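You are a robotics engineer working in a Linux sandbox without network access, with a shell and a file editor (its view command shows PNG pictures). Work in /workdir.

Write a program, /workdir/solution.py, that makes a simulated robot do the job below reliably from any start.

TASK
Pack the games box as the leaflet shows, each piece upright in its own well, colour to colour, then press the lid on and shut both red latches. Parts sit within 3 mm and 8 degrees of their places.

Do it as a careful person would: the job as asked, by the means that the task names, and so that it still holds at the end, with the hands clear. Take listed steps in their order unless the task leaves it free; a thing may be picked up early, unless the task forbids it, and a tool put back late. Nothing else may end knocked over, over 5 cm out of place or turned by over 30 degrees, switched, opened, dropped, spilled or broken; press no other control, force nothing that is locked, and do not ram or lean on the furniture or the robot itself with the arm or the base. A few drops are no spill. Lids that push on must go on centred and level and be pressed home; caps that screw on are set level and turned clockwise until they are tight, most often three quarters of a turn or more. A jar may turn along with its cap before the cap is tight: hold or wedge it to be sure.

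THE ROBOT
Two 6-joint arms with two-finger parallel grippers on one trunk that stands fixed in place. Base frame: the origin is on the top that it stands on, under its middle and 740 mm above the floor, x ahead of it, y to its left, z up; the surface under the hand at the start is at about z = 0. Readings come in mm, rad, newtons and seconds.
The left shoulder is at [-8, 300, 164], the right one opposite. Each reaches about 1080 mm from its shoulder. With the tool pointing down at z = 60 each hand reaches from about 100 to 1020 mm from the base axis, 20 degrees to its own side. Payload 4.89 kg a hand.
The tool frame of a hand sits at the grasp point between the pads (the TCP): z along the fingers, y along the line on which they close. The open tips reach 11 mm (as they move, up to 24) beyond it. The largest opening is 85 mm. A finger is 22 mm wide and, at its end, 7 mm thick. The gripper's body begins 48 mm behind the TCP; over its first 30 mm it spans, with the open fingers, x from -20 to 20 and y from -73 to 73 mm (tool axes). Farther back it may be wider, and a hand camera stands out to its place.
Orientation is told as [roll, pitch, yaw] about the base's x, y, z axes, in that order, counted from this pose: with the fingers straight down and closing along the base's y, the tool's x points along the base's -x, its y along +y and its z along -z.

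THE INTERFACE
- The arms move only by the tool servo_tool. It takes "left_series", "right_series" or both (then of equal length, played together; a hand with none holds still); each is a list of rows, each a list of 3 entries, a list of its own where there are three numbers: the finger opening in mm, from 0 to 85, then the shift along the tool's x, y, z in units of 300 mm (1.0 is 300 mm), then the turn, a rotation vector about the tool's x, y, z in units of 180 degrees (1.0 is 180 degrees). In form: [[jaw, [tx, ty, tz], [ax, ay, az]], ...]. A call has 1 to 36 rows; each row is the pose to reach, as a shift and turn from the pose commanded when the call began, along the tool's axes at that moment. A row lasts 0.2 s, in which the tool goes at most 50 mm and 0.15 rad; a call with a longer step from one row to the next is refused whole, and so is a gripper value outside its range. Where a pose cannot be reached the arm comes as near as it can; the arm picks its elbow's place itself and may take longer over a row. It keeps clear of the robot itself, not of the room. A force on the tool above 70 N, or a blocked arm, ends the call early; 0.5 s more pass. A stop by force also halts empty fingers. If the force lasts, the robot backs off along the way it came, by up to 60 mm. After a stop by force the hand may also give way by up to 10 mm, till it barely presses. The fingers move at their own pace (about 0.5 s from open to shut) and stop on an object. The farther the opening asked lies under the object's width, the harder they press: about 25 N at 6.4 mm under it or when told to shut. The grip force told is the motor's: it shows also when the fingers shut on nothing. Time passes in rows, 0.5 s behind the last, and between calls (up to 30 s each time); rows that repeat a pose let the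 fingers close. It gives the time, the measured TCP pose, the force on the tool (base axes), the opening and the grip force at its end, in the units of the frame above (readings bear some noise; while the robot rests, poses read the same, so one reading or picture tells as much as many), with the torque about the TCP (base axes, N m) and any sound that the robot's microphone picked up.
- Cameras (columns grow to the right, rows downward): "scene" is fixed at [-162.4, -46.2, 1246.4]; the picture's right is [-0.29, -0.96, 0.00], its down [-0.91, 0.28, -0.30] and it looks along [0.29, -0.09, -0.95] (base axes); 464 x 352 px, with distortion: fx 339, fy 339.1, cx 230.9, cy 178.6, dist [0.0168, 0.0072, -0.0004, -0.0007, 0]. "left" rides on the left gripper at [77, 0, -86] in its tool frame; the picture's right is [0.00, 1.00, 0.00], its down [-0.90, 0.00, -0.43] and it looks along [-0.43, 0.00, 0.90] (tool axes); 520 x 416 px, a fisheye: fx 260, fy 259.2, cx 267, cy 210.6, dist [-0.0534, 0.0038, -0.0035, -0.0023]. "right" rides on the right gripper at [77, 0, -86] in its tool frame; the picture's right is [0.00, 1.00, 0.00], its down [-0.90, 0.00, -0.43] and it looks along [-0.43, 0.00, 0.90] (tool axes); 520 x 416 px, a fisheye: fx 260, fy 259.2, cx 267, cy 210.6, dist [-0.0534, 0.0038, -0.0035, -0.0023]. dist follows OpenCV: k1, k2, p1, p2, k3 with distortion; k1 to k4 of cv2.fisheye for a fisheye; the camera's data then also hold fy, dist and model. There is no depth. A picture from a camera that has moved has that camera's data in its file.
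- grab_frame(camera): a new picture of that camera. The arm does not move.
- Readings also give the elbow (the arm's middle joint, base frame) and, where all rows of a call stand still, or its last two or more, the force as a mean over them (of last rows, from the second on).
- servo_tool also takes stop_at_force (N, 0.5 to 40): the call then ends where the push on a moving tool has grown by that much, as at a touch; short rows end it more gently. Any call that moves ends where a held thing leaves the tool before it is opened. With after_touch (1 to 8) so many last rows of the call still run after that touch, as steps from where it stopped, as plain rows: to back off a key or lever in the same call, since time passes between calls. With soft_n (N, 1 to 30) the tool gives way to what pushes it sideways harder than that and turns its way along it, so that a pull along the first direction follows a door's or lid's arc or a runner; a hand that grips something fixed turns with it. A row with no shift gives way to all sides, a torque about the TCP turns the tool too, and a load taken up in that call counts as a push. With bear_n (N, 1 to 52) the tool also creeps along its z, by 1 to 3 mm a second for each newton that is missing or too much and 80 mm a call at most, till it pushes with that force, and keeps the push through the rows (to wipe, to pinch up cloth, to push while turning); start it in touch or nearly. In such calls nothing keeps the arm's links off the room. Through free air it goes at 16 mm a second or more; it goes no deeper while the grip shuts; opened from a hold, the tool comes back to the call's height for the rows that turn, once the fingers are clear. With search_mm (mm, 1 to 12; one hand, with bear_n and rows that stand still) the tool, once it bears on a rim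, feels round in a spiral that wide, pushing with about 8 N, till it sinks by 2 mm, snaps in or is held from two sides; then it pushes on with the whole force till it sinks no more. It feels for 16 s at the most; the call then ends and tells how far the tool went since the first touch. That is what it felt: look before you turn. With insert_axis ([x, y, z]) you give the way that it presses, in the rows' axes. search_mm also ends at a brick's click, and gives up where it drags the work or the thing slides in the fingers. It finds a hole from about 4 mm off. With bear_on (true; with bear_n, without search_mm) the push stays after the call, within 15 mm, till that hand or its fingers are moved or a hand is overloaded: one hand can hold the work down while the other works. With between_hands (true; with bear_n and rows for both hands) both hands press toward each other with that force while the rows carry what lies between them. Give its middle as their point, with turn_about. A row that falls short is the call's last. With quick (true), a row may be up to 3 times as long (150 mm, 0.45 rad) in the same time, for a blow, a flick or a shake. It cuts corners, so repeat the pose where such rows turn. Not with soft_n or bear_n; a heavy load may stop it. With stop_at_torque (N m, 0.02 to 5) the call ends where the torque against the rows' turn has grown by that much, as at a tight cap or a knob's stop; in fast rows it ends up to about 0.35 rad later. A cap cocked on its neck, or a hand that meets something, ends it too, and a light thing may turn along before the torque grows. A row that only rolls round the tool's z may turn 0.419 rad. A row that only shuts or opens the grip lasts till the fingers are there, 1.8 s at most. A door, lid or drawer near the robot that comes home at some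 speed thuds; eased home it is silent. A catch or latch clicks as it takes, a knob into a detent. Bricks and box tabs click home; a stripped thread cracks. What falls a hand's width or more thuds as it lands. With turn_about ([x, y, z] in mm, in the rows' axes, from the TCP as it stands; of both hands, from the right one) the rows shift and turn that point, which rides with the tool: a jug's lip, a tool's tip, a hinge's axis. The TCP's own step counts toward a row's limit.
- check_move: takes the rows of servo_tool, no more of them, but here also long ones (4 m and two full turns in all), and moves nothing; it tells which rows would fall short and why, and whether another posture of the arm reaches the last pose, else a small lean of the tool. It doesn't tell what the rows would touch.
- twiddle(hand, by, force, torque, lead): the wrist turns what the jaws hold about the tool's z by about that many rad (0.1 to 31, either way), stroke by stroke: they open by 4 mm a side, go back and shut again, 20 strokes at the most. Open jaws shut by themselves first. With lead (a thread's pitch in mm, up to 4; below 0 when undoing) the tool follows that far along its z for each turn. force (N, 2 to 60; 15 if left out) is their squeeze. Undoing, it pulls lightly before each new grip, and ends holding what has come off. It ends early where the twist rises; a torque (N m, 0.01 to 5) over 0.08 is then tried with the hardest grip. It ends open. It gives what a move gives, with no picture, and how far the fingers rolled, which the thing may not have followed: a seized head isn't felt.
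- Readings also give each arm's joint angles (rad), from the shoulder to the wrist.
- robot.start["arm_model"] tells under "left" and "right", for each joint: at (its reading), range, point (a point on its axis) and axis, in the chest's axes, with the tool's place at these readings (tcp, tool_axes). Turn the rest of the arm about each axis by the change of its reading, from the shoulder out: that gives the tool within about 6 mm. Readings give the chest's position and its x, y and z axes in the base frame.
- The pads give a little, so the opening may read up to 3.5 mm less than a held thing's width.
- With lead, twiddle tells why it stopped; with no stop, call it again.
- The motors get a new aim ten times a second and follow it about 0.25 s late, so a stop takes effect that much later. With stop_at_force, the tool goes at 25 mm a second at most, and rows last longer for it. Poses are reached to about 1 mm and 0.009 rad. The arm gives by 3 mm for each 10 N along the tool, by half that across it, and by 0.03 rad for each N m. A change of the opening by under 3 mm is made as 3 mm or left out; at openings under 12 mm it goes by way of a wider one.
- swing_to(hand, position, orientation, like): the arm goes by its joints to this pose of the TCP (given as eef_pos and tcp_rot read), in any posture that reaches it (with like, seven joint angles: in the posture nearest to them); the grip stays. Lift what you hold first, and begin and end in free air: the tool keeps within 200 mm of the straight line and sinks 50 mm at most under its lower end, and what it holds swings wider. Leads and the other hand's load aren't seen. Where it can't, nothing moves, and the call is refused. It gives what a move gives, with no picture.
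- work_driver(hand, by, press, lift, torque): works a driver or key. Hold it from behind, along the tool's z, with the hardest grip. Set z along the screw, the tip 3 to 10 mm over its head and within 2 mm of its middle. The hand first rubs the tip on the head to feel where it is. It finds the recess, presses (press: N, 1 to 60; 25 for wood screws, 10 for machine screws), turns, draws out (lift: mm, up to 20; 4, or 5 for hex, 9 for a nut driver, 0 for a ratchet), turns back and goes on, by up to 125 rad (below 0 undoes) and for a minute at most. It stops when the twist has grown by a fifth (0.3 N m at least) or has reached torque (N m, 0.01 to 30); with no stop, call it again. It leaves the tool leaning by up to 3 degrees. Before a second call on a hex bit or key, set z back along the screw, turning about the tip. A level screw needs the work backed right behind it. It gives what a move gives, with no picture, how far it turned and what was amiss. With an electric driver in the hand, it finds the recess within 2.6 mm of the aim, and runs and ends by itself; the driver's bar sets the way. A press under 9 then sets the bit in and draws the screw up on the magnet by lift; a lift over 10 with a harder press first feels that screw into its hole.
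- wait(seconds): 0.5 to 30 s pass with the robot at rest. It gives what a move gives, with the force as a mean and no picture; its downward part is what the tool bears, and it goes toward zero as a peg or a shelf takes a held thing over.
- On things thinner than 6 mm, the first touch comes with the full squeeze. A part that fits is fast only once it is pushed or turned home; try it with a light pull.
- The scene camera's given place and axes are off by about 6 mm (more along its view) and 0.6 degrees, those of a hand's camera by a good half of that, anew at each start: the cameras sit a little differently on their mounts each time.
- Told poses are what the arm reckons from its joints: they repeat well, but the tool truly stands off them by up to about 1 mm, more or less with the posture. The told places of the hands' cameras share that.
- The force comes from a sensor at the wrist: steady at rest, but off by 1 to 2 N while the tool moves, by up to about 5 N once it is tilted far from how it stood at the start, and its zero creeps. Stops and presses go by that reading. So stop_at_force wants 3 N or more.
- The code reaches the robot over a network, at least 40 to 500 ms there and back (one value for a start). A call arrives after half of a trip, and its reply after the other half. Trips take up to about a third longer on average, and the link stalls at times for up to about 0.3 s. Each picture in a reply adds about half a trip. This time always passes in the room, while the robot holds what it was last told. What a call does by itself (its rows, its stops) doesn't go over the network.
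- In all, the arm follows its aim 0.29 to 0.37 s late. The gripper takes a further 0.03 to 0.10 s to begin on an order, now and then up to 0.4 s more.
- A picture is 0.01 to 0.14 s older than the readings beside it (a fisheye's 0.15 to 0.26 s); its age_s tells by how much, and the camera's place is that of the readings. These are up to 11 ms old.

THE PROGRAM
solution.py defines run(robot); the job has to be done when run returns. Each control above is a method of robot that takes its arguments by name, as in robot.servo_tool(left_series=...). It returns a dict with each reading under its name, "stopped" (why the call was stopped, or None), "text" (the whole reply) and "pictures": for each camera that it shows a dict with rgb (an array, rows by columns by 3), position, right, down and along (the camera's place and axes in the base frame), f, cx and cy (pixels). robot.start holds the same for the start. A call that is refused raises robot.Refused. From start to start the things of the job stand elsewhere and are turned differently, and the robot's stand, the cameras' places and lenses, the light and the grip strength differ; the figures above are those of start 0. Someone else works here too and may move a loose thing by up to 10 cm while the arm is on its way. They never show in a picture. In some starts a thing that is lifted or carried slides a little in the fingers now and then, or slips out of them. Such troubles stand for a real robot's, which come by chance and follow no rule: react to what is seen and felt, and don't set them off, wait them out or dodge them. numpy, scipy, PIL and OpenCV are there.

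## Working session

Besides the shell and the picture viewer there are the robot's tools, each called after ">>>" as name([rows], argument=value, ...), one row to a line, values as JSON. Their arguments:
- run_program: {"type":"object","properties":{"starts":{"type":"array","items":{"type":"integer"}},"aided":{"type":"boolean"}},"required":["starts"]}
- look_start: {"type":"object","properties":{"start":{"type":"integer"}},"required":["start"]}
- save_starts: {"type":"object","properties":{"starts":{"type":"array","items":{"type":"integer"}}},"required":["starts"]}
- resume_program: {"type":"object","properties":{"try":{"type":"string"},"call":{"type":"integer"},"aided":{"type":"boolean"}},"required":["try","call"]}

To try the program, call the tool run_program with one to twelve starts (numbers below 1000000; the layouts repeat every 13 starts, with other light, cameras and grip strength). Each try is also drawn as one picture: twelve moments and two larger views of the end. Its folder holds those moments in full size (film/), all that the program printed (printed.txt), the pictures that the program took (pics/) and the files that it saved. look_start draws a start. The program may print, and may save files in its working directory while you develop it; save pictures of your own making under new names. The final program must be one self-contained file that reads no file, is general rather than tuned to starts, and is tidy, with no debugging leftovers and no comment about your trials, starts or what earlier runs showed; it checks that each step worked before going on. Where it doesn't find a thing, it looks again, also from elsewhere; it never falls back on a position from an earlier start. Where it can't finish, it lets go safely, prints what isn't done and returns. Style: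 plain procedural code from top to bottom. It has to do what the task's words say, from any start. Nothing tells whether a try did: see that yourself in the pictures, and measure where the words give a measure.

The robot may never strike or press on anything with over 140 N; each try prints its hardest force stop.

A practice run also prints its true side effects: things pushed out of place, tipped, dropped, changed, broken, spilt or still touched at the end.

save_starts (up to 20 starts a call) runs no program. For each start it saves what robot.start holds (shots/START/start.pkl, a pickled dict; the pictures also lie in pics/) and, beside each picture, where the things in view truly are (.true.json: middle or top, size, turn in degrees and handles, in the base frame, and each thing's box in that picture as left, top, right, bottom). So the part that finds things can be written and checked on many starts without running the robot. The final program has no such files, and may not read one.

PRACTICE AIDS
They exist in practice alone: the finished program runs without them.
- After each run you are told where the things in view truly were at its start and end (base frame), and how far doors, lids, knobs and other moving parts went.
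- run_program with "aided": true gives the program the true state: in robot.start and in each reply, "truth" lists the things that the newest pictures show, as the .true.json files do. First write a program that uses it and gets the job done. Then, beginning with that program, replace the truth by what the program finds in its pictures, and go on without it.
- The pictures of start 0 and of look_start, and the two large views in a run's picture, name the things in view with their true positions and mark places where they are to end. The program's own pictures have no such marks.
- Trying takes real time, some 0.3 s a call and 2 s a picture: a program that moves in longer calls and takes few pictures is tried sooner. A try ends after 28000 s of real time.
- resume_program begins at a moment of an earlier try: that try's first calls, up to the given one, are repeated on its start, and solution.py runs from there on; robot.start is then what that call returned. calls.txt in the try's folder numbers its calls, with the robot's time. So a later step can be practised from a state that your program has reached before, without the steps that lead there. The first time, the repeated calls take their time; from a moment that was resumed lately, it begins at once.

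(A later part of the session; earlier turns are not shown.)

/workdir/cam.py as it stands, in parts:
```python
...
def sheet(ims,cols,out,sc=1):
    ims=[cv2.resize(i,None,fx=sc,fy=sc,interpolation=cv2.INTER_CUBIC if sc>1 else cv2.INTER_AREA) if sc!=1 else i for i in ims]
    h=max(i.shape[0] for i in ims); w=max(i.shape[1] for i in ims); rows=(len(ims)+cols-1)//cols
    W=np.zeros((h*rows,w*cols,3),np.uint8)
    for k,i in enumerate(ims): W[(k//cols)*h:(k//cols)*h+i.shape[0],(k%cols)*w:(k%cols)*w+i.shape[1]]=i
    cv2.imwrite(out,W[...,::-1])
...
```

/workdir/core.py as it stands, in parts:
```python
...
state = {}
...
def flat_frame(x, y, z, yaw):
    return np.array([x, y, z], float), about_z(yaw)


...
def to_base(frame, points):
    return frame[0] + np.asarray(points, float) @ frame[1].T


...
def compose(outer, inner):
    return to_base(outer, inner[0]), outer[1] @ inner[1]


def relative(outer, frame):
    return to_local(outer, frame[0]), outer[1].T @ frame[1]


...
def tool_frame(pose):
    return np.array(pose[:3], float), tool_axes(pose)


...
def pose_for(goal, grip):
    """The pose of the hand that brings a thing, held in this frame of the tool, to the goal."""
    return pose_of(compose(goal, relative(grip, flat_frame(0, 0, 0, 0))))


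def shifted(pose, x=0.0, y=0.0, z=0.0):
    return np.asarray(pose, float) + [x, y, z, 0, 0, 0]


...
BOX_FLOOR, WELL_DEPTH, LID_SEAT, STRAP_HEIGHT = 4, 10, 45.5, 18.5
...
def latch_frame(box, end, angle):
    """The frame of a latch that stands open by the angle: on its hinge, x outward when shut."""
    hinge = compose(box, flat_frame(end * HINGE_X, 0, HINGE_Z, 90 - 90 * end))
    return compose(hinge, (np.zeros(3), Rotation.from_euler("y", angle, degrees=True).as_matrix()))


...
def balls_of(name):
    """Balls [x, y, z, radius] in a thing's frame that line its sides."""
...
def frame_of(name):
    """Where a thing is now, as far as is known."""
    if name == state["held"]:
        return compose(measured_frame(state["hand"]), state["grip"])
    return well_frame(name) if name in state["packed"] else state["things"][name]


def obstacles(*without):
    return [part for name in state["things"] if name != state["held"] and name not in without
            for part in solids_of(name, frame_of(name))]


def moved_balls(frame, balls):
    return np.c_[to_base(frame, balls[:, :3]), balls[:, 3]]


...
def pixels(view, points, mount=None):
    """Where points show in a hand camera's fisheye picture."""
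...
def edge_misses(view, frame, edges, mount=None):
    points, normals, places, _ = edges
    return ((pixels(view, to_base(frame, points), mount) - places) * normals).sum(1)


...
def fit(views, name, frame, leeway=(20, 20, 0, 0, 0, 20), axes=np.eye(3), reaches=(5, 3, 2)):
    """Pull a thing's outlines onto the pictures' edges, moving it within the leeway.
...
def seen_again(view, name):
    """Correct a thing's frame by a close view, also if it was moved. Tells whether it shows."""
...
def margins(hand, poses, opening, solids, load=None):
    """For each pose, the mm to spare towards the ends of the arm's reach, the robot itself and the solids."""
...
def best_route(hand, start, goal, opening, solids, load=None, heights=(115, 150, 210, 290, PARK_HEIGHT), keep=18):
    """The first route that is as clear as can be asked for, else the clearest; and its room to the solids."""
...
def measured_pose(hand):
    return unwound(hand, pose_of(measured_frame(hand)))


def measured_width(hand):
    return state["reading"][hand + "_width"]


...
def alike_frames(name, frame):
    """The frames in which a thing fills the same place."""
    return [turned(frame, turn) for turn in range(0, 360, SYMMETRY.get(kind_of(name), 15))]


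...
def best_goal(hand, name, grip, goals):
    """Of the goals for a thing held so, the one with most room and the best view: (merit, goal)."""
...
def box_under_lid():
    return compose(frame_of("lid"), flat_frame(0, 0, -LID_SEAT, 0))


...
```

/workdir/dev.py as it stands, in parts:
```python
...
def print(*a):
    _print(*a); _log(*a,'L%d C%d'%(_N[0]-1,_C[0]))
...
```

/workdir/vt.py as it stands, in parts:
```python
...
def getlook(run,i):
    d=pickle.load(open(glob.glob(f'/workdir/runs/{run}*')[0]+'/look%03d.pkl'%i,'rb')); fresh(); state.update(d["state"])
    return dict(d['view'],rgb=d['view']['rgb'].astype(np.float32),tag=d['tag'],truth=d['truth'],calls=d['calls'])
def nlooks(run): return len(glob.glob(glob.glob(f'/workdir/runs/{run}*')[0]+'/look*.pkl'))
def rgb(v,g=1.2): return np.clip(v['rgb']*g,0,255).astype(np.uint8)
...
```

>>> run_program(starts=[26,27,31,32,33,34,36,37], aided=true)

```text
start 26: the program ran to its end; ended at 903 s after 557 calls; force stops 0; side effects: none; picture: runs/035_start26/film.png
truly, at the start (base frame, mm): games box middle [200.0, 97.0, 29.0], turned 108.0 degrees; wooden insert middle [491.0, -269.0, 19.0], turned -37.0 degrees; pawn middle [209.0, -344.0, 20.0], turned -93.0 degrees; pawn middle [236.0, -115.0, 20.0], turned -90.0 degrees; pawn middle [246.0, -205.0, 20.0], turned 142.0 degrees; pawn middle [411.0, 100.0, 20.0], turned -169.0 degrees; die middle [40.0, -155.0, 11.0], turned 27.0 degrees; counter tub middle [179.0, -178.0, 17.0], turned -19.0 degrees; die middle [225.0, -390.0, 11.0], turned -116.0 degrees; counter tub middle [164.0, -329.0, 17.0], turned -20.0 degrees; sand timer middle [363.0, -37.0, 21.0], turned 81.0 degrees; card pack middle [427.0, -19.0, 21.0], turned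 151.0 degrees; dice shaker middle [225.0, -286.0, 20.0], turned -5.0 degrees; games box lid middle [313.0, 409.0, 10.0], turned -172.0 degrees; games box left latch middle [248.0, -48.0, 32.0], turned to 118.1 degrees (shut 0.0, open 120.0); games box leaflet middle [582.0, 119.0, 133.0], turned -90.0 degrees
truly, at the end (base frame, mm): games box lid middle [200.0, 93.0, 55.0], turned -72.0 degrees; games box right latch middle [159.0, 221.0, 54.0], turned to -0.0 degrees (shut 0.0, open 120.0); games box left latch middle [241.0, -34.0, 54.0], turned to -0.0 degrees (shut 0.0, open 120.0); games box leaflet middle [582.0, 119.0, 133.0], turned -90.0 degrees
truly, parts that move: games box left latch turns from 0 (shut) to 120 (open) degrees: 118.1 at the start, -0 to 120 on the way, -0 at the end; games box right latch turns from 0 (shut) to 120 (open) degrees: 118.1 at the start, -0 to 120 on the way, -0 at the end
Setback: the lid slipped out of the fingers
The box is packed, its lid is on and both latches are shut.
cpu 106 looks 67 calls 557

start 27: the program ran to its end; ended at 1116 s after 696 calls; force stops 0; side effects: none; picture: runs/035_start27/film.png
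truly, at the start (base frame, mm): games box middle [225.0, 89.0, 29.0], turned 9.0 degrees; wooden insert middle [533.0, -212.0, 19.0], turned -177.0 degrees; pawn middle [140.0, -202.0, 20.0], turned -179.0 degrees; pawn middle [451.0, -35.0, 20.0], turned 92.0 degrees; pawn middle [72.0, -239.0, 20.0], turned -100.0 degrees; pawn middle [339.0, -105.0, 20.0], turned 18.0 degrees; die middle [89.0, -295.0, 11.0], turned -67.0 degrees; counter tub middle [429.0, 24.0, 17.0], turned -95.0 degrees; die middle [234.0, -136.0, 11.0], turned -82.0 degrees; counter tub middle [159.0, -134.0, 17.0], turned 87.0 degrees; sand timer middle [389.0, 279.0, 21.0], turned -170.0 degrees; card pack middle [157.0, -259.0, 21.0], turned -57.0 degrees; dice shaker middle [295.0, -203.0, 20.0], turned 99.0 degrees; games box lid middle [312.0, 436.0, 10.0], turned -177.0 degrees; games box leaflet middle [586.0, 175.0, 133.0], turned -90.0 degrees; tennis ball middle [284.0, -339.0, 38.0], turned 124.0 degrees
truly, at the end (base frame, mm): games box lid middle [226.0, 108.0, 55.0], turned 9.0 degrees; games box right latch middle [359.0, 129.0, 54.0], turned to -0.0 degrees (shut 0.0, open 120.0); games box left latch middle [94.0, 87.0, 54.0], turned to -0.0 degrees (shut 0.0, open 120.0); games box leaflet middle [586.0, 175.0, 133.0], turned -90.0 degrees
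truly, parts that move: games box right latch turns from 0 (shut) to 120 (open) degrees: 118.1 at the start, -0 to 118.8 on the way, -0 at the end; games box left latch turns from 0 (shut) to 120 (open) degrees: 118.1 at the start, -0 to 119 on the way, -0 at the end
Setback: not in place at the last look: blue pawn
Setback: not in place at the last look: blue pawn
Setback: the lid does not go down onto the box
The box is packed, its lid is on and both latches are shut.
cpu 127 looks 86 calls 696

start 31: the program ran to its end; ended at 1337 s after 761 calls; force stops 0; side effects: none; picture: runs/035_start31/film.png
truly, at the start (base frame, mm): games box middle [263.0, 161.0, 29.0], turned -91.0 degrees; wooden insert middle [542.0, -217.0, 19.0], turned -99.0 degrees; pawn middle [445.0, 114.0, 20.0], turned 15.0 degrees; pawn middle [143.0, -209.0, 20.0], turned -87.0 degrees; die middle [363.0, -180.0, 11.0], turned 128.0 degrees; counter tub middle [393.0, 145.0, 17.0], turned 40.0 degrees; die middle [142.0, -37.0, 11.0], turned -133.0 degrees; counter tub middle [257.0, -183.0, 17.0], turned 174.0 degrees; sand timer middle [-31.0, -221.0, 21.0], turned -63.0 degrees; card pack middle [287.0, -23.0, 21.0], turned 9.0 degrees; dice shaker middle [369.0, -83.0, 20.0], turned -144.0 degrees; games box lid middle [306.0, 465.0, 10.0], turned -179.0 degrees; games box leaflet middle [581.0, 150.0, 133.0], turned -89.0 degrees; tennis ball middle [343.0, -380.0, 38.0], turned 57.0 degrees; ball dish middle [343.0, -380.0, 15.0], turned -123.0 degrees; games box right latch middle [259.0, 8.0, 32.0], turned to 118.0 degrees (shut 0.0, open 120.0)
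truly, at the end (base frame, mm): games box lid middle [263.0, 163.0, 55.0], turned 88.0 degrees; games box right latch middle [258.0, 29.0, 54.0], turned to -0.0 degrees (shut 0.0, open 120.0); games box left latch middle [267.0, 297.0, 54.0], turned to -0.0 degrees (shut 0.0, open 120.0); games box leaflet middle [581.0, 150.0, 133.0], turned -89.0 degrees
truly, parts that move: games box right latch turns from 0 (shut) to 120 (open) degrees: 118 at the start, -0 to 120 on the way, -0 at the end; games box left latch turns from 0 (shut) to 120 (open) degrees: 118 at the start, -0 to 119.9 on the way, -0 at the end
Setback: the fingers missed the first die
Setback: the first die slipped out of the fingers
Setback: the timer is not to be seen in its place
Setback: not in place at the last look: blue pawn
Setback: not in place at the last look: blue pawn
Setback: not in place at the last look: blue pawn
The box is packed, its lid is on and both latches are shut.
cpu 119 looks 102 calls 761

start 32: the program ran to its end; ended at 785 s after 508 calls; force stops 0; side effects: games box/cap is still touched; picture: runs/035_start32/film.png
truly, at the start (base frame, mm): games box middle [303.0, 182.0, 29.0], turned -180.0 degrees; wooden insert middle [535.0, -229.0, 19.0], turned 142.0 degrees; pawn middle [284.0, -120.0, 20.0], turned -81.0 degrees; pawn middle [55.0, -105.0, 20.0], turned 114.0 degrees; pawn middle [141.0, -142.0, 20.0], turned 30.0 degrees; pawn middle [207.0, 3.0, 20.0], turned -179.0 degrees; die middle [365.0, -219.0, 11.0], turned -48.0 degrees; counter tub middle [86.0, 21.0, 17.0], turned 97.0 degrees; die middle [180.0, -253.0, 11.0], turned 141.0 degrees; counter tub middle [66.0, -197.0, 17.0], turned -39.0 degrees; sand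 timer middle [382.0, 4.0, 21.0], turned 35.0 degrees; card pack middle [208.0, -115.0, 21.0], turned 108.0 degrees; dice shaker middle [292.0, -14.0, 20.0], turned -59.0 degrees; games box lid middle [281.0, 408.0, 10.0], turned -179.0 degrees; games box leaflet middle [549.0, 158.0, 133.0], turned -91.0 degrees; games box left latch middle [456.0, 182.0, 33.0], turned to 117.8 degrees (shut 0.0, open 120.0)
truly, at the end (base frame, mm): games box middle [285.0, 122.0, 29.0], turned -175.0 degrees; wooden insert middle [286.0, 123.0, 23.0], turned -175.0 degrees; pawn middle [349.0, 176.0, 28.0], turned -76.0 degrees; pawn middle [305.0, 172.0, 28.0], turned 59.0 degrees; pawn middle [260.0, 169.0, 28.0], turned 35.0 degrees; pawn middle [216.0, 165.0, 28.0], turned -55.0 degrees; die middle [204.0, 117.0, 19.0], turned 95.0 degrees; counter tub middle [332.0, 127.0, 25.0], turned -77.0 degrees; die middle [368.0, 131.0, 19.0], turned 95.0 degrees; counter tub middle [241.0, 120.0, 25.0], turned -64.0 degrees; sand timer middle [361.0, 85.0, 29.0], turned 176.0 degrees; card pack middle [294.0, 79.0, 29.0], turned -175.0 degrees; dice shaker middle [224.0, 75.0, 28.0], turned 111.0 degrees; games box lid middle [246.0, 331.0, 50.0], turned 155.0 degrees; tennis ball middle [299.0, -393.0, 38.0], turned 78.0 degrees; ball dish middle [299.0, -393.0, 15.0], turned -102.0 degrees
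truly, parts that move: games box left latch turns from 0 (shut) to 120 (open) degrees: 117.8 at the start, 117.8 to 118.5 on the way, 118.5 at the end; games box right latch turns from 0 (shut) to 120 (open) degrees: 118.1 at the start, 118.1 to 118.8 on the way, 118.8 at the end
Setback: the lid does not go down onto the box
Setback: the arms could not change places
Setback: the left hand did not arrive: stopped in row 4 (left hand): the arm was blocked (upper arm on something outside); the commanded pose is now the measured one
Setback: the left hand did not arrive: stopped in row 2 (left hand): the arm was blocked (upper arm on something outside); the commanded pose is now the measured one
Setback: the left hand did not arrive: stopped in row 2 (left hand): the arm was blocked (upper arm on something outside); the commanded pose is now the measured one
Setback: the left hand did not arrive: stopped in row 2 (left hand): the arm was blocked (upper arm on something outside); the commanded pose is now the measured one
Not done: the lid, pressing the lid home, the latches, sliding the box back
cpu 78 looks 57 calls 508

start 33: the program ran to its end; ended at 906 s after 590 calls; force stops 0; side effects: none; picture: runs/035_start33/film.png
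truly, at the start (base frame, mm): games box middle [304.0, 222.0, 29.0], turned 170.0 degrees; wooden insert middle [485.0, -189.0, 19.0], turned -165.0 degrees; pawn middle [232.0, 81.0, 20.0], turned 66.0 degrees; pawn middle [334.0, -40.0, 20.0], turned -95.0 degrees; pawn middle [236.0, -250.0, 20.0], turned -57.0 degrees; pawn middle [231.0, -201.0, 20.0], turned -97.0 degrees; die middle [211.0, -103.0, 11.0], turned -19.0 degrees; counter tub middle [272.0, -32.0, 17.0], turned 86.0 degrees; die middle [297.0, -213.0, 11.0], turned 96.0 degrees; counter tub middle [379.0, -15.0, 17.0], turned -129.0 degrees; sand timer middle [195.0, 7.0, 21.0], turned 71.0 degrees; card pack middle [332.0, -128.0, 21.0], turned -81.0 degrees; dice shaker middle [162.0, -235.0, 20.0], turned 94.0 degrees; games box lid middle [317.0, 462.0, 10.0], turned 176.0 degrees; games box leaflet middle [578.0, 172.0, 133.0], turned -90.0 degrees; games box left latch middle [454.0, 196.0, 32.0], turned to 118.1 degrees (shut 0.0, open 120.0)
truly, at the end (base frame, mm): games box lid middle [285.0, 220.0, 55.0], turned 170.0 degrees; games box left latch middle [417.0, 196.0, 54.0], turned to -0.0 degrees (shut 0.0, open 120.0); games box right latch middle [153.0, 244.0, 54.0], turned to -0.0 degrees (shut 0.0, open 120.0); games box leaflet middle [578.0, 172.0, 133.0], turned -90.0 degrees; fan grille middle [230.0, 655.0, 20.0], turned -90.0 degrees; fan rotor middle [355.0, 655.0, 7.0], turned -90.0 degrees
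truly, parts that move: games box left latch turns from 0 (shut) to 120 (open) degrees: 118.1 at the start, -0 to 119.8 on the way, -0 at the end; games box right latch turns from 0 (shut) to 120 (open) degrees: 118.1 at the start, -0 to 119.7 on the way, -0 at the end
Setback: the lid slipped out of the fingers
The box is packed, its lid is on and both latches are shut.
cpu 109 looks 71 calls 590

start 34: the program ran to its end; ended at 1426 s after 802 calls; force stops 0; side effects: none; picture: runs/035_start34/film.png
truly, at the start (base frame, mm): games box middle [318.0, -19.0, 29.0], turned 0.0 degrees; wooden insert middle [493.0, -254.0, 19.0], turned 80.0 degrees; pawn middle [197.0, -323.0, 20.0], turned 89.0 degrees; pawn middle [49.0, -235.0, 20.0], turned 158.0 degrees; pawn middle [198.0, -395.0, 20.0], turned -41.0 degrees; pawn middle [94.0, -107.0, 20.0], turned -116.0 degrees; die middle [145.0, -28.0, 11.0], turned 93.0 degrees; counter tub middle [262.0, -248.0, 17.0], turned 163.0 degrees; die middle [198.0, -149.0, 11.0], turned -68.0 degrees; counter tub middle [304.0, -329.0, 17.0], turned -53.0 degrees; sand timer middle [213.0, 109.0, 21.0], turned -3.0 degrees; card pack middle [188.0, -198.0, 21.0], turned -10.0 degrees; dice shaker middle [31.0, -90.0, 20.0], turned 129.0 degrees; games box lid middle [299.0, 368.0, 10.0], turned -174.0 degrees; games box right latch middle [470.0, -19.0, 32.0], turned to 118.1 degrees (shut 0.0, open 120.0); games box leaflet middle [569.0, 100.0, 133.0], turned -90.0 degrees
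truly, at the end (base frame, mm): games box middle [316.0, -19.0, 29.0], turned 1.0 degrees; wooden insert middle [316.0, -21.0, 23.0], turned 1.0 degrees; games box lid middle [316.0, -19.0, 55.0], turned -179.0 degrees; games box right latch middle [450.0, -17.0, 54.0], turned to -0.0 degrees (shut 0.0, open 120.0); games box left latch middle [181.0, -21.0, 54.0], turned to -0.0 degrees (shut 0.0, open 120.0); games box leaflet middle [569.0, 100.0, 133.0], turned -90.0 degrees; tennis ball middle [307.0, -458.0, 38.0], turned 102.0 degrees; ball dish middle [307.0, -458.0, 15.0], turned -78.0 degrees
truly, parts that move: games box right latch turns from 0 (shut) to 120 (open) degrees: 118.1 at the start, -0 to 119 on the way, -0 at the end; games box left latch turns from 0 (shut) to 120 (open) degrees: 118.1 at the start, -0 to 118.7 on the way, -0 at the end
Setback: the second die is not to be seen in its place
Setback: no room to take the second die
Setback: no room to take the second die
Setback: no room to take the second die
Setback: no room to take the second die
Setback: the orange tub is not to be seen in its place
Setback: it is not clear how the orange tub lies
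Setback: it is not clear how the orange tub lies
Setback: it is not clear how the orange tub lies
The box is packed, its lid is on and both latches are shut.
cpu 159 looks 113 calls 802

start 36: the program ran to its end; ended at 2203 s after 1295 calls; force stops 0; side effects: none; picture: runs/035_start36/film.png
truly, at the start (base frame, mm): games box middle [286.0, 16.0, 29.0], turned -88.0 degrees; wooden insert middle [461.0, -321.0, 19.0], turned -81.0 degrees; pawn middle [58.0, -69.0, 20.0], turned -123.0 degrees; pawn middle [100.0, -163.0, 20.0], turned -161.0 degrees; pawn middle [263.0, -244.0, 20.0], turned 28.0 degrees; pawn middle [203.0, -372.0, 20.0], turned -153.0 degrees; die middle [155.0, -16.0, 11.0], turned -73.0 degrees; counter tub middle [283.0, -333.0, 17.0], turned 100.0 degrees; die middle [432.0, -90.0, 11.0], turned -160.0 degrees; counter tub middle [426.0, -22.0, 17.0], turned -64.0 degrees; sand timer middle [14.0, -233.0, 21.0], turned 80.0 degrees; card pack middle [232.0, -175.0, 21.0], turned 84.0 degrees; dice shaker middle [312.0, -207.0, 20.0], turned 79.0 degrees; games box lid middle [311.0, 322.0, 10.0], turned -176.0 degrees; games box leaflet middle [585.0, 89.0, 133.0], turned -90.0 degrees; tennis ball middle [324.0, -511.0, 38.0], turned 85.0 degrees
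truly, at the end (base frame, mm): games box lid middle [288.0, -81.0, 55.0], turned 92.0 degrees; games box left latch middle [284.0, 53.0, 54.0], turned to -0.0 degrees (shut 0.0, open 120.0); games box leaflet middle [585.0, 89.0, 133.0], turned -90.0 degrees; games box right latch middle [292.0, -233.0, 32.0], turned to 120.0 degrees (shut 0.0, open 120.0)
truly, parts that move: games box left latch turns from 0 (shut) to 120 (open) degrees: 118 at the start, -0 to 119 on the way, -0 at the end; games box right latch turns from 0 (shut) to 120 (open) degrees: 118 at the start, 118 to 120 on the way, 120 at the end
Setback: the shaker slipped out of the fingers
Setback: a latch is still open
Setback: a latch is still open
Setback: a latch is still open
Setback: a latch is still open
Setback: a latch is still open
Setback: a latch is still open
Not done: the latches, sliding the box back
cpu 108 looks 122 calls 1295

start 37: the program ran to its end; ended at 2061 s after 1316 calls; force stops 0; side effects: none; picture: runs/035_start37/film.png
truly, at the start (base frame, mm): games box middle [293.0, 90.0, 29.0], turned -90.0 degrees; wooden insert middle [435.0, -205.0, 19.0], turned -91.0 degrees; pawn middle [109.0, -147.0, 20.0], turned -2.0 degrees; pawn middle [159.0, -62.0, 20.0], turned -95.0 degrees; pawn middle [224.0, -113.0, 20.0], turned 152.0 degrees; pawn middle [23.0, -176.0, 20.0], turned 105.0 degrees; die middle [282.0, -270.0, 11.0], turned 39.0 degrees; counter tub middle [446.0, -15.0, 17.0], turned 52.0 degrees; die middle [269.0, -133.0, 11.0], turned -79.0 degrees; counter tub middle [172.0, -158.0, 17.0], turned -11.0 degrees; sand timer middle [205.0, -301.0, 21.0], turned 117.0 degrees; card pack middle [135.0, 16.0, 21.0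], turned 113.0 degrees; dice shaker middle [303.0, -195.0, 20.0], turned -116.0 degrees; games box lid middle [328.0, 395.0, 10.0], turned -178.0 degrees; games box leaflet middle [580.0, 185.0, 133.0], turned -89.0 degrees; games box right latch middle [294.0, -62.0, 32.0], turned to 118.0 degrees (shut 0.0, open 120.0)
truly, at the end (base frame, mm): games box lid middle [294.0, 109.0, 55.0], turned -86.0 degrees; games box right latch middle [301.0, -25.0, 54.0], turned to -0.0 degrees (shut 0.0, open 120.0); games box left latch middle [287.0, 243.0, 54.0], turned to -0.0 degrees (shut 0.0, open 120.0); games box leaflet middle [580.0, 185.0, 133.0], turned -89.0 degrees; tennis ball middle [244.0, -417.0, 38.0], turned 110.0 degrees; ball dish middle [244.0, -417.0, 15.0], turned -70.0 degrees
truly, parts that move: games box right latch turns from 0 (shut) to 120 (open) degrees: 118 at the start, -0 to 118.6 on the way, -0 at the end; games box left latch turns from 0 (shut) to 120 (open) degrees: 118 at the start, -0 to 119 on the way, -0 at the end
Setback: the second die slipped out of the fingers
Setback: the timer is not to be seen in its place
Setback: a latch is still open
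Setback: a latch is still open
Setback: a latch is still open
Setback: a latch is still open
Setback: a latch is still open
Setback: a latch is still open
Not done: the latches, sliding the box back
cpu 110 looks 128 calls 1316
```

```bash
cd /workdir && tail -22 runs/035_start32/log.txt | cut -c1-220; echo; grep -n -A40 'take lid' runs/035_start36/log.txt | cut -c1-200 | head -70
```

```text
  552 take timer right [382.7   4.6  42.5 194.6  -0.   -0.1] w23.8 dx-0.8 L41 C364
  577 lower -0.4 at [372.8 137.8  50.5 -29.8   0.    0. ] miss [0.6 0.1] L42
  595 take cards right [ 207.2 -115.    42.7  -72.6   -0.4    0.4] w15.8 dx0.2 L44 C394
  612 lower -0.0 at [308.  137.2  50.7   0.3   0.    0. ] miss [ 0.1 -0.1] L45
  654 mount_from [ 2.5 -1.2 -6.3] [-0.42, 0.06, -0.54] q0.96
  699 take lid right [280.5 408.4  35.  181.1   0.3   0. ] w26.7 dx-0.3 L54 C454
  722 lower 11.8 at [298.8 180.4  82.3  -0.   -7.4   2.2] miss [0.1 0.6] L55
  722 Setback: the lid does not go down onto the box L55 C471
  734 lower 33.7 at [ 284.5  409.4   36.8 -179.5   -7.4    2.2] miss [0.2 0.3] L55
  749 search lid (275.3,410.8,27.9,2.6) L56
  762       stopped stopped in row 7 (left hand): the arm was blocked; the commanded pose is now the measured one call 490
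  764 Setback: the arms could not change places L56 C490
  767       stopped stopped in row 4 (left hand): the arm was blocked (upper arm on something outside); the commanded pose is now the measured one call 494
  769 Setback: the left hand did not arrive: stopped in row 4 (left hand): the arm was blocked (upper arm on something outside); the commanded pose is now the measured one L56 C494
  772       stopped stopped in row 2 (left hand): the arm was blocked (upper arm on something outside); the commanded pose is now the measured one call 498
  773 Setback: the left hand did not arrive: stopped in row 2 (left hand): the arm was blocked (upper arm on something outside); the commanded pose is now the measured one L56 C498
  776       stopped stopped in row 2 (left hand): the arm was blocked (upper arm on something outside); the commanded pose is now the measured one call 502
  777 Setback: the left hand did not arrive: stopped in row 2 (left hand): the arm was blocked (upper arm on something outside); the commanded pose is now the measured one L56 C502
  780       stopped stopped in row 2 (left hand): the arm was blocked (upper arm on something outside); the commanded pose is now the measured one call 506
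  782 Setback: the left hand did not arrive: stopped in row 2 (left hand): the arm was blocked (upper arm on something outside); the commanded pose is now the measured one L56 C506
  784 Not done: the lid, pressing the lid home, the latches, sliding the box back L56 C508
  784 cpu 78 looks 57 calls 508 L56 C508

34:  815 take lid left [310.6 320.3  34.1   3.8  -0.   -0.1] w26.9 dx-0.1 L60 C482
35-  830       heard snap call 495
36-  835 lower -0.1 at [286.   15.4  79.4 -88.2  -0.   -0.3] miss [ 0.2 -0.3] L61
37-  847 press_lid C502
38-  852 latch_angle -1 118.0 L62 C506
39-  852 latch_angle 1 118.0 L62 C506
40-  881 latch_angle -1 6.1 L63 C521
41-  881 latch_angle 1 118.0 L63 C521
42-  894 snap_latch -1 C529
43-  900 latch_angle -1 118.0 L64 C533
44-  900 latch_angle 1 118.0 L64 C533
45-  923 latch_angle -1 118.0 L65 C546
46-  923 latch_angle 1 118.0 L65 C546
47-  945 latch_angle -1 118.0 L66 C559
48-  945 latch_angle 1 118.0 L66 C559
49-  967 latch_angle -1 118.0 L67 C572
50-  967 latch_angle 1 118.0 L67 C572
51-  989 latch_angle -1 118.0 L68 C585
52-  989 latch_angle 1 118.0 L68 C585
53- 1011 latch_angle -1 118.0 L69 C598
54- 1011 latch_angle 1 118.0 L69 C598
55- 1033 latch_angle -1 118.0 L70 C611
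56- 1033 latch_angle 1 118.0 L70 C611
57- 1056 latch_angle -1 118.0 L71 C624
58- 1056 latch_angle 1 118.0 L71 C624
59- 1072 Setback: a latch is still open L71 C633
60- 1081 latch_angle -1 118.0 L72 C639
61- 1081 latch_angle 1 118.0 L72 C639
62- 1104 latch_angle -1 118.0 L73 C652
63- 1104 latch_angle 1 118.0 L73 C652
64- 1126 latch_angle -1 118.0 L74 C665
65- 1126 latch_angle 1 118.0 L74 C665
66- 1148 latch_angle -1 118.0 L75 C678
67- 1148 latch_angle 1 118.0 L75 C678
68- 1170 latch_angle -1 118.0 L76 C691
69- 1170 latch_angle 1 118.0 L76 C691
70- 1193 latch_angle -1 118.0 L77 C704
71- 1193 latch_angle 1 118.0 L77 C704
72- 1215 latch_angle -1 118.0 L78 C717
73- 1215 latch_angle 1 118.0 L78 C717
74- 1237 latch_angle -1 118.0 L79 C730
```

View /workdir/runs/035_start32/film.png

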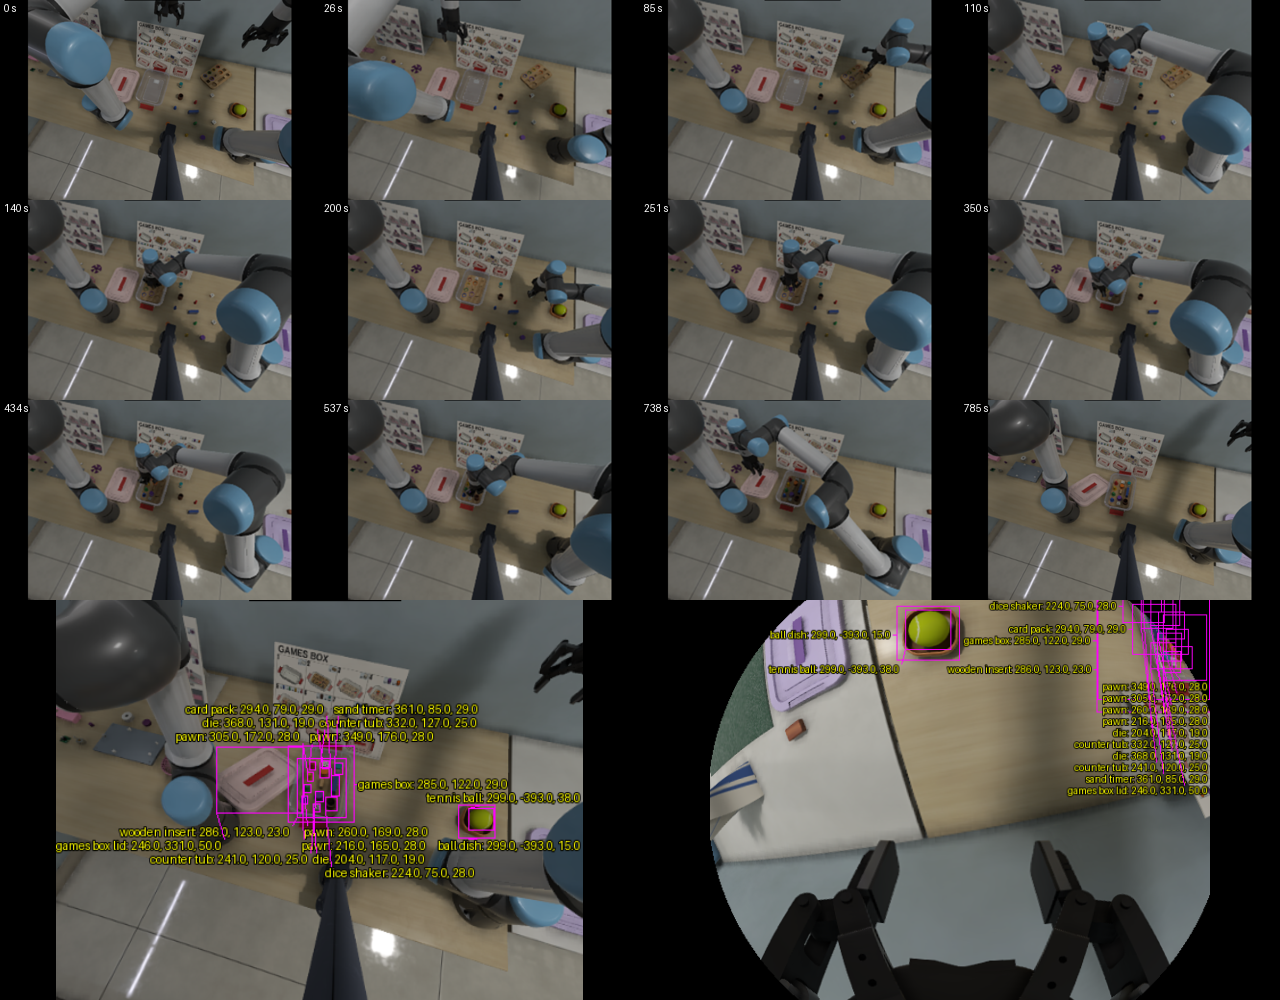

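```bash
cd /workdir && cat > t22.py <<'E'
from vt import *
run=sys.argv[1]; ims=[]
for i in map(int,sys.argv[2:]):
    v=getlook(run,i); ims.append(rgb(v))
    print(i,v['tag'],v['hand'],measured_pose(v['hand']),measured_width(v['hand']))
    for t in v['truth'] or []:
        if 'box' in t['name'] and 'leaf' not in t['name']: print('    ',t['name'],np.array(t.get('centre')),t.get('yaw'),t.get('tilt'))
sheet(ims,'v/a.png',3) if len(ims)>2 else sheet(ims,'v/a.png',2)
E
grep -n "def sheet" -A12 cam.py; python t22.py 035_start32 52 53 54 55 56; sed -n 450,492p runs/035_start32/calls.txt | cut -c1-200
```

```text
29:def sheet(ims,cols,out,sc=1):
30-    ims=[cv2.resize(i,None,fx=sc,fy=sc,interpolation=cv2.INTER_CUBIC if sc>1 else cv2.INTER_AREA) if sc!=1 else i for i in ims]
31-    h=max(i.shape[0] for i in ims); w=max(i.shape[1] for i in ims); rows=(len(ims)+cols-1)//cols
32-    W=np.zeros((h*rows,w*cols,3),np.uint8)
33-    for k,i in enumerate(ims): W[(k//cols)*h:(k//cols)*h+i.shape[0],(k%cols)*w:(k%cols)*w+i.shape[1]]=i
34-    cv2.imwrite(out,W[...,::-1])
35-from scipy.spatial.transform import Rotation as Rot
36-def corr(pic,m):
37-    A=axes(pic); q=dict(pic); q['position']=pic['position']+m[:3]@A
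38-    B=Rot.from_rotvec(m[3:6]).as_matrix().T@A
39-    q['right'],q['down'],q['along']=B; return q
52 look_over<observe right [302.59 226.64 178.96  90.3    0.29  -0.11] 59.7
     games box [303. 182.  29.] -180.0 0
     games box lid [281. 408.  10.] -179.0 0
     games box left latch [456. 182.  32.] None None
     games box right latch [151. 181.  32.] None None
53 look_over<observe right [302.98 225.64 179.97  90.81  -0.17  -0.  ] 59.7
     games box [303. 182.  29.] -180.0 0
     games box lid [281. 408.  10.] -179.0 0
     games box left latch [456. 182.  32.] None None
     games box right latch [151. 181.  32.] None None
54 take<g right [280.87 404.24 133.96 180.09  -0.11   0.11] 41.6
     games box [303. 182.  29.] -180.0 0
     games box lid [281. 408.  10.] -179.0 0
     games box right latch [151. 181.  32.] None None
55 grip_seen<put_lid_on right [302.18 180.84 105.06   0.17   0.29  -0.11] 26.7
     games box [297. 177.  29.] 179.0 0
     games box lid [303. 180.  78.] 0.0 8
     games box left latch [450. 174.  32.] None None
     games box right latch [145. 180.  32.] None None
56 search<g right [308.49 361.23 219.87 -58.79  -0.11  -0.17] 70.0
     games box [297. 177.  29.] 179.0 0
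     games box lid [280. 411.  45.] -178.0 15
     games box left latch [450. 174.  32.] None None
     games box right latch [145. 180.  32.] None None
450 690.8 s check_move
451 691.9 s servo_tool
452 692.1 s check_move
453 697.2 s servo_tool
454 698.6 s servo_tool
455 699.1 s check_move
456 700.5 s servo_tool
457 701.6 s servo_tool
458 702.4 s check_move
459 708.1 s servo_tool
460 708.4 s check_move
461 710.1 s servo_tool
462 711.4 s wait
463 711.7 s grab_frame
464 712.7 s check_move
465 713.9 s servo_tool
466 715.0 s servo_tool
467 716.0 s servo_tool
468 717.1 s servo_tool
469 718.2 s servo_tool
470 718.4 s check_move
471 721.5 s servo_tool
472 723.3 s wait
473 724.2 s check_move
474 729.6 s servo_tool
475 729.9 s check_move
476 732.0 s servo_tool
477 732.2 s check_move
478 733.5 s servo_tool
479 735.0 s servo_tool
480 736.4 s servo_tool
481 737.9 s servo_tool
482 738.4 s check_move
483 743.6 s servo_tool
484 743.9 s check_move
485 747.6 s servo_tool
486 748.8 s wait
487 749.1 s grab_frame
488 756.0 s check_move
489 762.0 s servo_tool
490 764.0 s servo_tool
491 765.8 s wait
492 766.9 s servo_toolTraceback (most recent call last):
  File "/workdir/t22.py", line 8, in <module>
    sheet(ims,'v/a.png',3) if len(ims)>2 else sheet(ims,'v/a.png',2)
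    ~~~~~^^^^^^^^^^^^^^^^^
  File "/workdir/cam.py", line 31, in sheet
    h=max(i.shape[0] for i in ims); w=max(i.shape[1] for i in ims); rows=(len(ims)+cols-1)//cols
                                                                          ~~~~~~~~^~~~~
TypeError: unsupported operand type(s) for +: 'int' and 'str'
```

```bash
cd /workdir && sed -i "s|^sheet.*|sheet(ims,min(len(ims),3),'v/a.png')|" t22.py && python t22.py 035_start32 54 55 56 >/dev/null; cat > t23.py <<'E'
from vt import *
v=getlook('035_start32',54); h='right'
seen_again(v,'lid')
seat = flat_frame(0, 0, LID_SEAT, 0)
goals = alike_frames("lid", compose(frame_of("box"), seat))
pose=np.array([280.5,408.4,35.,181.1,0,0])
grip=relative(tool_frame(pose),frame_of('lid'))
for g in goals: print(best_goal(h,'lid',grip,[g])[0],pose_for(g,grip))
goal=best_goal(h,'lid',grip,goals)[1]
load=moved_balls(grip,balls_of('lid'))
r,room=best_route(h,shifted(pose,z=15),shifted(pose_for(goal,grip),z=25),27,obstacles('lid'),load,heights=(0,130,160,210),keep=7)
print(room); print(np.c_[r,margins(h,r,27,obstacles('lid'),load).T])
E
python t23.py
```

```text
5.457258234148487 [302.79 181.33  80.5    0.51   0.     0.  ]
5.457258234148487 [ 303.06  181.36   80.5  -179.49    0.      0.  ]
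-5.620765825636866
[[280.5  408.4   77.75 181.1    0.     0.    52.22  75.8   -5.62]
 [280.5  408.4  105.5  181.1    0.     0.    46.08  75.8   -5.62]
 [282.4  399.24 105.5  173.88   0.     0.    54.29  78.37  -2.78]
 [284.22 390.08 105.5  166.65   0.     0.    62.49  81.21  -1.05]
 [285.96 380.93 105.5  159.43   0.     0.    70.69  84.31  -0.9 ]
 [287.61 371.78 105.5  152.21   0.     0.    78.89  87.66  -1.6 ]
 [289.17 362.63 105.5  144.98   0.     0.    87.08  91.25  -1.94]
 [290.65 353.48 105.5  137.76   0.     0.    95.27  95.05   0.58]
 [292.05 344.34 105.5  130.53   0.     0.   103.46  99.07   3.53]
 [293.36 335.21 105.5  123.31   0.     0.   111.64 103.29   8.96]
 [294.59 326.08 105.5  116.09   0.     0.   119.82 107.69  12.5 ]
 [295.73 316.96 105.5  108.86   0.     0.   127.99 112.26  12.52]
 [296.79 307.85 105.5  101.64   0.     0.   136.16 117.    12.5 ]
 [297.76 298.74 105.5   94.42   0.     0.   144.32 121.9   12.5 ]
 [298.65 289.64 105.5   87.19   0.     0.   152.48 126.93  12.5 ]
 [299.45 280.55 105.5   79.97   0.     0.   160.63 132.1   12.5 ]
 [300.17 271.47 105.5   72.74   0.     0.   168.78 137.39  12.5 ]
 [300.81 262.4  105.5   65.52   0.     0.   176.92 142.8   12.5 ]
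 [301.36 253.34 105.5   58.3    0.     0.   185.05 148.31  12.5 ]
 [301.83 244.29 105.5   51.07   0.     0.   193.18 153.92  12.5 ]
 [302.22 235.26 105.5   43.85   0.     0.   201.3  159.63  12.5 ]
 [302.52 226.23 105.5   36.63   0.     0.   209.42 165.42  12.5 ]
 [302.74 217.22 105.5   29.4    0.     0.   217.53 171.29  12.5 ]
 [302.88 208.23 105.5   22.18   0.     0.   225.63 177.24  12.5 ]
 [302.93 199.25 105.5   14.95   0.     0.   233.72 183.25  12.5 ]
 [302.9  190.28 105.5    7.73   0.     0.   241.81 189.32  12.5 ]
 [302.79 181.33 105.5    0.51   0.     0.   249.88 195.46  12.5 ]]
```

View /workdir/v/a.png

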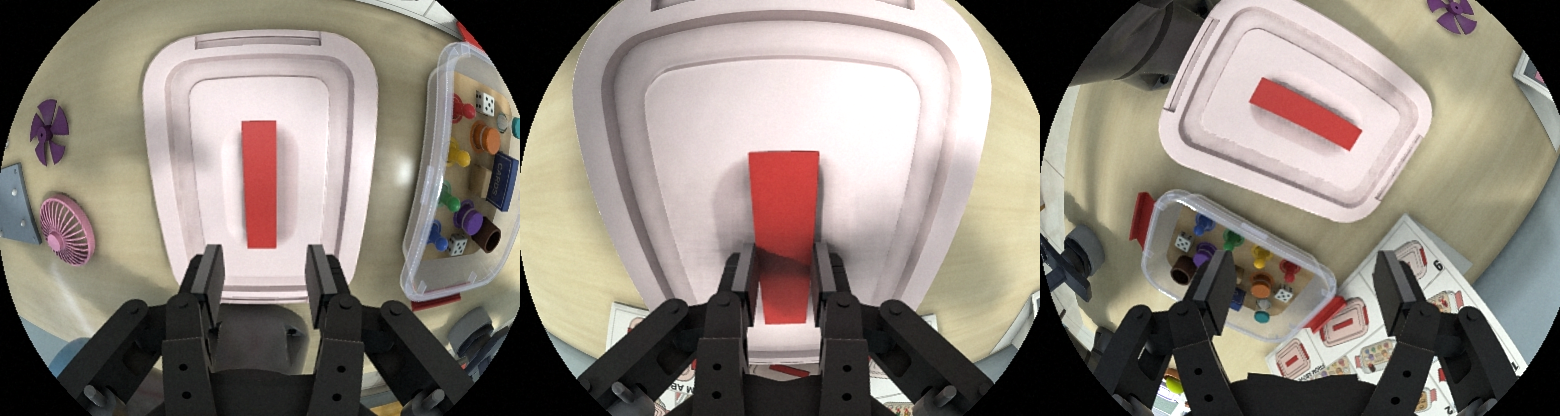

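```bash
cd /workdir && cat > t24.py <<'E'
from vt import *
import os
for d in sorted(glob.glob('runs/%s*'%sys.argv[1])):
    run=os.path.basename(d); n=nlooks(run); print(run)
    for i in range(n):
        v=getlook(run,i)
        if 'put_lid' in v['tag'] or (v['tag'].startswith('take') and 'lid' in state['origins']) or (i+1<n and 'put_lid' in pickle.load(open(d+'/look%03d.pkl'%(i+1),'rb'))['tag']):
            T={t['name']:t for t in v['truth'] or []}
            f=lambda k:'%s y%s t%s'%(np.array(T[k]['centre']),T[k].get('yaw'),T[k].get('tilt')) if k in T else '-'
            print('  ',i,v['tag'][:9],v['hand'],measured_pose(v['hand'])[:4].round(0),'lid',f('games box lid'),'box',f('games box'))
E
python t24.py 035; grep -A22 'take lid' runs/035_start27/log.txt | cut -c1-150 | head -40
```

```text
035_start26
   60 take<g left [242. 131. 189.  93.] lid [240. 130.  65.] y-87.0 t5 box [199.  94.  29.] y108.0 t0
   61 grip_seen left [199.  95. 106. 107.] lid [198.  94.  81.] y-73.0 t0 box [199.  94.  29.] y107.0 t0
035_start27
   68 take<g left [323. 434. 134.   4.] lid [312. 436.  10.] y-177.0 t0 box [225.  89.  29.] y9.0 t0
   69 grip_seen left [240.  92. 103.   9.] lid [225.  90.  79.] y-171.0 t1 box [225.  89.  29.] y9.0 t0
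   76 take<g left [328. 434. 134.   3.] lid [311. 435.  10.] y-177.0 t0 box [225.  89.  29.] y9.0 t0
   77 grip_seen left [ 209.   85.  104. -171.] lid [225.  88.  80.] y10.0 t0 box [225.  89.  29.] y9.0 t0
   81 take<g left [219.  88. 180.   9.] lid [220.  88.  55.] y9.0 t0 box [220.  88.  29.] y9.0 t0
035_start31
   95 take<g left [323. 464. 134.   0.] lid [306. 465.  10.] y-179.0 t0 box [263. 161.  29.] y-92.0 t0
   96 grip_seen left [263. 146. 105. -92.] lid [264. 161.  80.] y88.0 t0 box [263. 161.  29.] y-92.0 t0
035_start32
   54 take<g right [281. 404. 134. 180.] lid [281. 408.  10.] y-179.0 t0 box [303. 182.  29.] y-180.0 t0
   55 grip_seen right [302. 181. 105.   0.] lid [303. 180.  78.] y0.0 t8 box [297. 177.  29.] y179.0 t0
035_start33
   62 take<g left [317. 459. 134.  -4.] lid [317. 460.  10.] y177.0 t0 box [303. 221.  29.] y170.0 t0
   63 grip_seen left [301. 221. 105. -10.] lid [302. 221.  80.] y170.0 t0 box [303. 221.  29.] y170.0 t0
   67 take<g right [309. 219. 180. 170.] lid [309. 220.  55.] y170.0 t0 box [309. 220.  29.] y170.0 t0
035_start34
   101 take<g left [315. 364. 135.   5.] lid [299. 368.  10.] y-174.0 t0 box [318. -19.  29.] y0.0 t0
   102 grip_seen left [332. -20. 106.   0.] lid [317. -19.  80.] y-180.0 t0 box [318. -19.  29.] y0.0 t0
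   106 take<g left [ 323.  -21.  179. -179.] lid [324. -20.  55.] y-179.0 t0 box [324. -20.  29.] y1.0 t0
   111 take<g right [260. -77. 180.   1.] lid [260. -77.  55.] y-179.0 t0 box [260. -77.  29.] y1.0 t0
035_start36
   60 take<g left [312. 316. 134.   3.] lid [311. 322.  10.] y-176.0 t0 box [286.  16.  29.] y-88.0 t0
   61 grip_seen left [285.  15. 104. -88.] lid [285.  15.  80.] y92.0 t0 box [286.  16.  29.] y-88.0 t0
035_start37
   66 take<g left [329. 391. 135.   2.] lid [328. 395.  10.] y-178.0 t0 box [293.  90.  29.] y-90.0 t0
   67 grip_seen left [293.  87. 104.  90.] lid [292.  90.  79.] y-90.0 t1 box [293.  90.  29.] y-90.0 t0
  827 take lid left [327.3 436.   34.5   3.6  -0.3  -0. ] w26.8 dx16.4 L68 C523
  843 lower 10.8 at [240.4  90.   80.    9.2  -0.1  -0.1] miss [ 0.3 -0.8] L69
  843 Setback: the lid does not go down onto the box L69 C536
  858 lower 0.8 at [327.2 435.4  34.5   3.1  -0.1  -0.1] miss [-0.4 -0.4] L69
  866 search lid (310.3,434.2,0.0,3.2) L70
  894 examine lid [310.5 434.3   9.5] tilt 0 L74 C570
  947 take lid left [326.1 435.5  34.    3.3  -0.    0. ] w26.8 dx15.6 L76 C587
  963       heard snap call 602
  968 lower -0.4 at [ 208.5   85.4   79.4 -170.7   -0.     0. ] miss [0.6 0.1] L77
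  979 press_lid C609
  984 latch_angle -1 118.0 L78 C613
  984 latch_angle 1 118.0 L78 C613
 1005 latch_angle -1 5.5 L79 C626
 1005 latch_angle 1 118.0 L79 C626
 1019 snap_latch -1 C635
 1024 latch_angle -1 -2.1 L80 C639
 1024 latch_angle 1 118.0 L80 C639
 1039 take lid left [219.1  87.6  79.9   8.7   0.2  -0.3] w26.8 dx-0.2 L81 C648
 1044 drag_box [ 0. 20.  0.]
 1049 latch_angle -1 -2.3 L82 C656
 1049 latch_angle 1 118.0 L82 C656
 1076 latch_angle -1 -1.9 L83 C671
 1076 latch_angle 1 6.5 L83 C671
 1086 snap_latch 1 C677
 1092 latch_angle -1 118.0 L84 C681
 1092 latch_angle 1 -2.3 L84 C681
 1112 latch_angle -1 -1.7 L85 C694
 1112 latch_angle 1 -1.9 L85 C694
 1116 The box is packed, its lid is on and both latches are shut. L85 C696
 1116 cpu 127 looks 86 calls 696 L85 C696
```

```bash
cd /workdir && cat > t25.py <<'E'
from vt import *
ims=[]
for a in sys.argv[1:]:
    run,i=a.split(':'); v=getlook(run,int(i)); ok=seen_again(v,'lid'); state['things']['box']=box_under_lid()
    im=cv2.resize(rgb(v),None,fx=1.5,fy=1.5,interpolation=cv2.INTER_CUBIC)
    for end in (-1,1):
        shut = latch_frame(frame_of("box"), end, 0)
        frame, support, e = fit([v], "hook", latch_frame(frame_of("box"), end, 5), (0, 1, 0, 0, 20, 0), shut[1])
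        print(a,end,ok,'sup %.2f'%support,len(e[0][0]),Rotation.from_matrix(shut[1].T @ frame[1]).as_rotvec(degrees=True)[1].round(1), frame_of('lid')[0])
        m=edge_misses(v,frame,e[0])
        for p,w,x in zip(pixels(v,to_base(frame,e[0][0])),e[0][3],m):
            cv2.circle(im,tuple(np.round(((p+.5)*1.5-.5)*16).astype(int)),12,(0,255,0) if (w>.2 and abs(x)<.8) else ((255,255,0) if w>.2 else (0,0,255)),-1,cv2.LINE_AA,4)
    ims.append(im)
sheet(ims,2,'v/a.png')
E
grep latch_angle runs/035_start37/log.txt | head -12;  python t25.py 035_start27:84 035_start36:64 035_start37:70 035_start37:72
```

```text
  808 latch_angle -1 118.0 L68 C531
  808 latch_angle 1 118.0 L68 C531
  828 latch_angle -1 6.3 L69 C544
  828 latch_angle 1 118.0 L69 C544
  848 latch_angle -1 118.0 L70 C557
  848 latch_angle 1 118.0 L70 C557
  868 latch_angle -1 118.0 L71 C570
  868 latch_angle 1 118.0 L71 C570
  889 latch_angle -1 118.0 L72 C583
  889 latch_angle 1 118.0 L72 C583
  910 latch_angle -1 118.0 L73 C596
  910 latch_angle 1 118.0 L73 C596
035_start27:84 -1 True sup 0.70 106 -2.1 [226.38 107.82  45.6 ]
035_start27:84 1 True sup 0.90 107 -2.3 [226.38 107.82  45.6 ]
035_start36:64 -1 True sup 0.58 104 -1.6 [285.93   7.29  45.5 ]
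035_start36:64 1 True sup 0.00 103 5.0 [285.93   7.29  45.5 ]
035_start37:70 -1 True sup 0.69 105 -1.6 [293.6   92.32  45.5 ]
035_start37:70 1 True sup 0.00 104 5.0 [293.6   92.32  45.5 ]
035_start37:72 -1 True sup 0.50 104 -2.6 [294.09  93.49  45.5 ]
035_start37:72 1 True sup 0.22 104 -1.0 [294.09  93.49  45.5 ]
```

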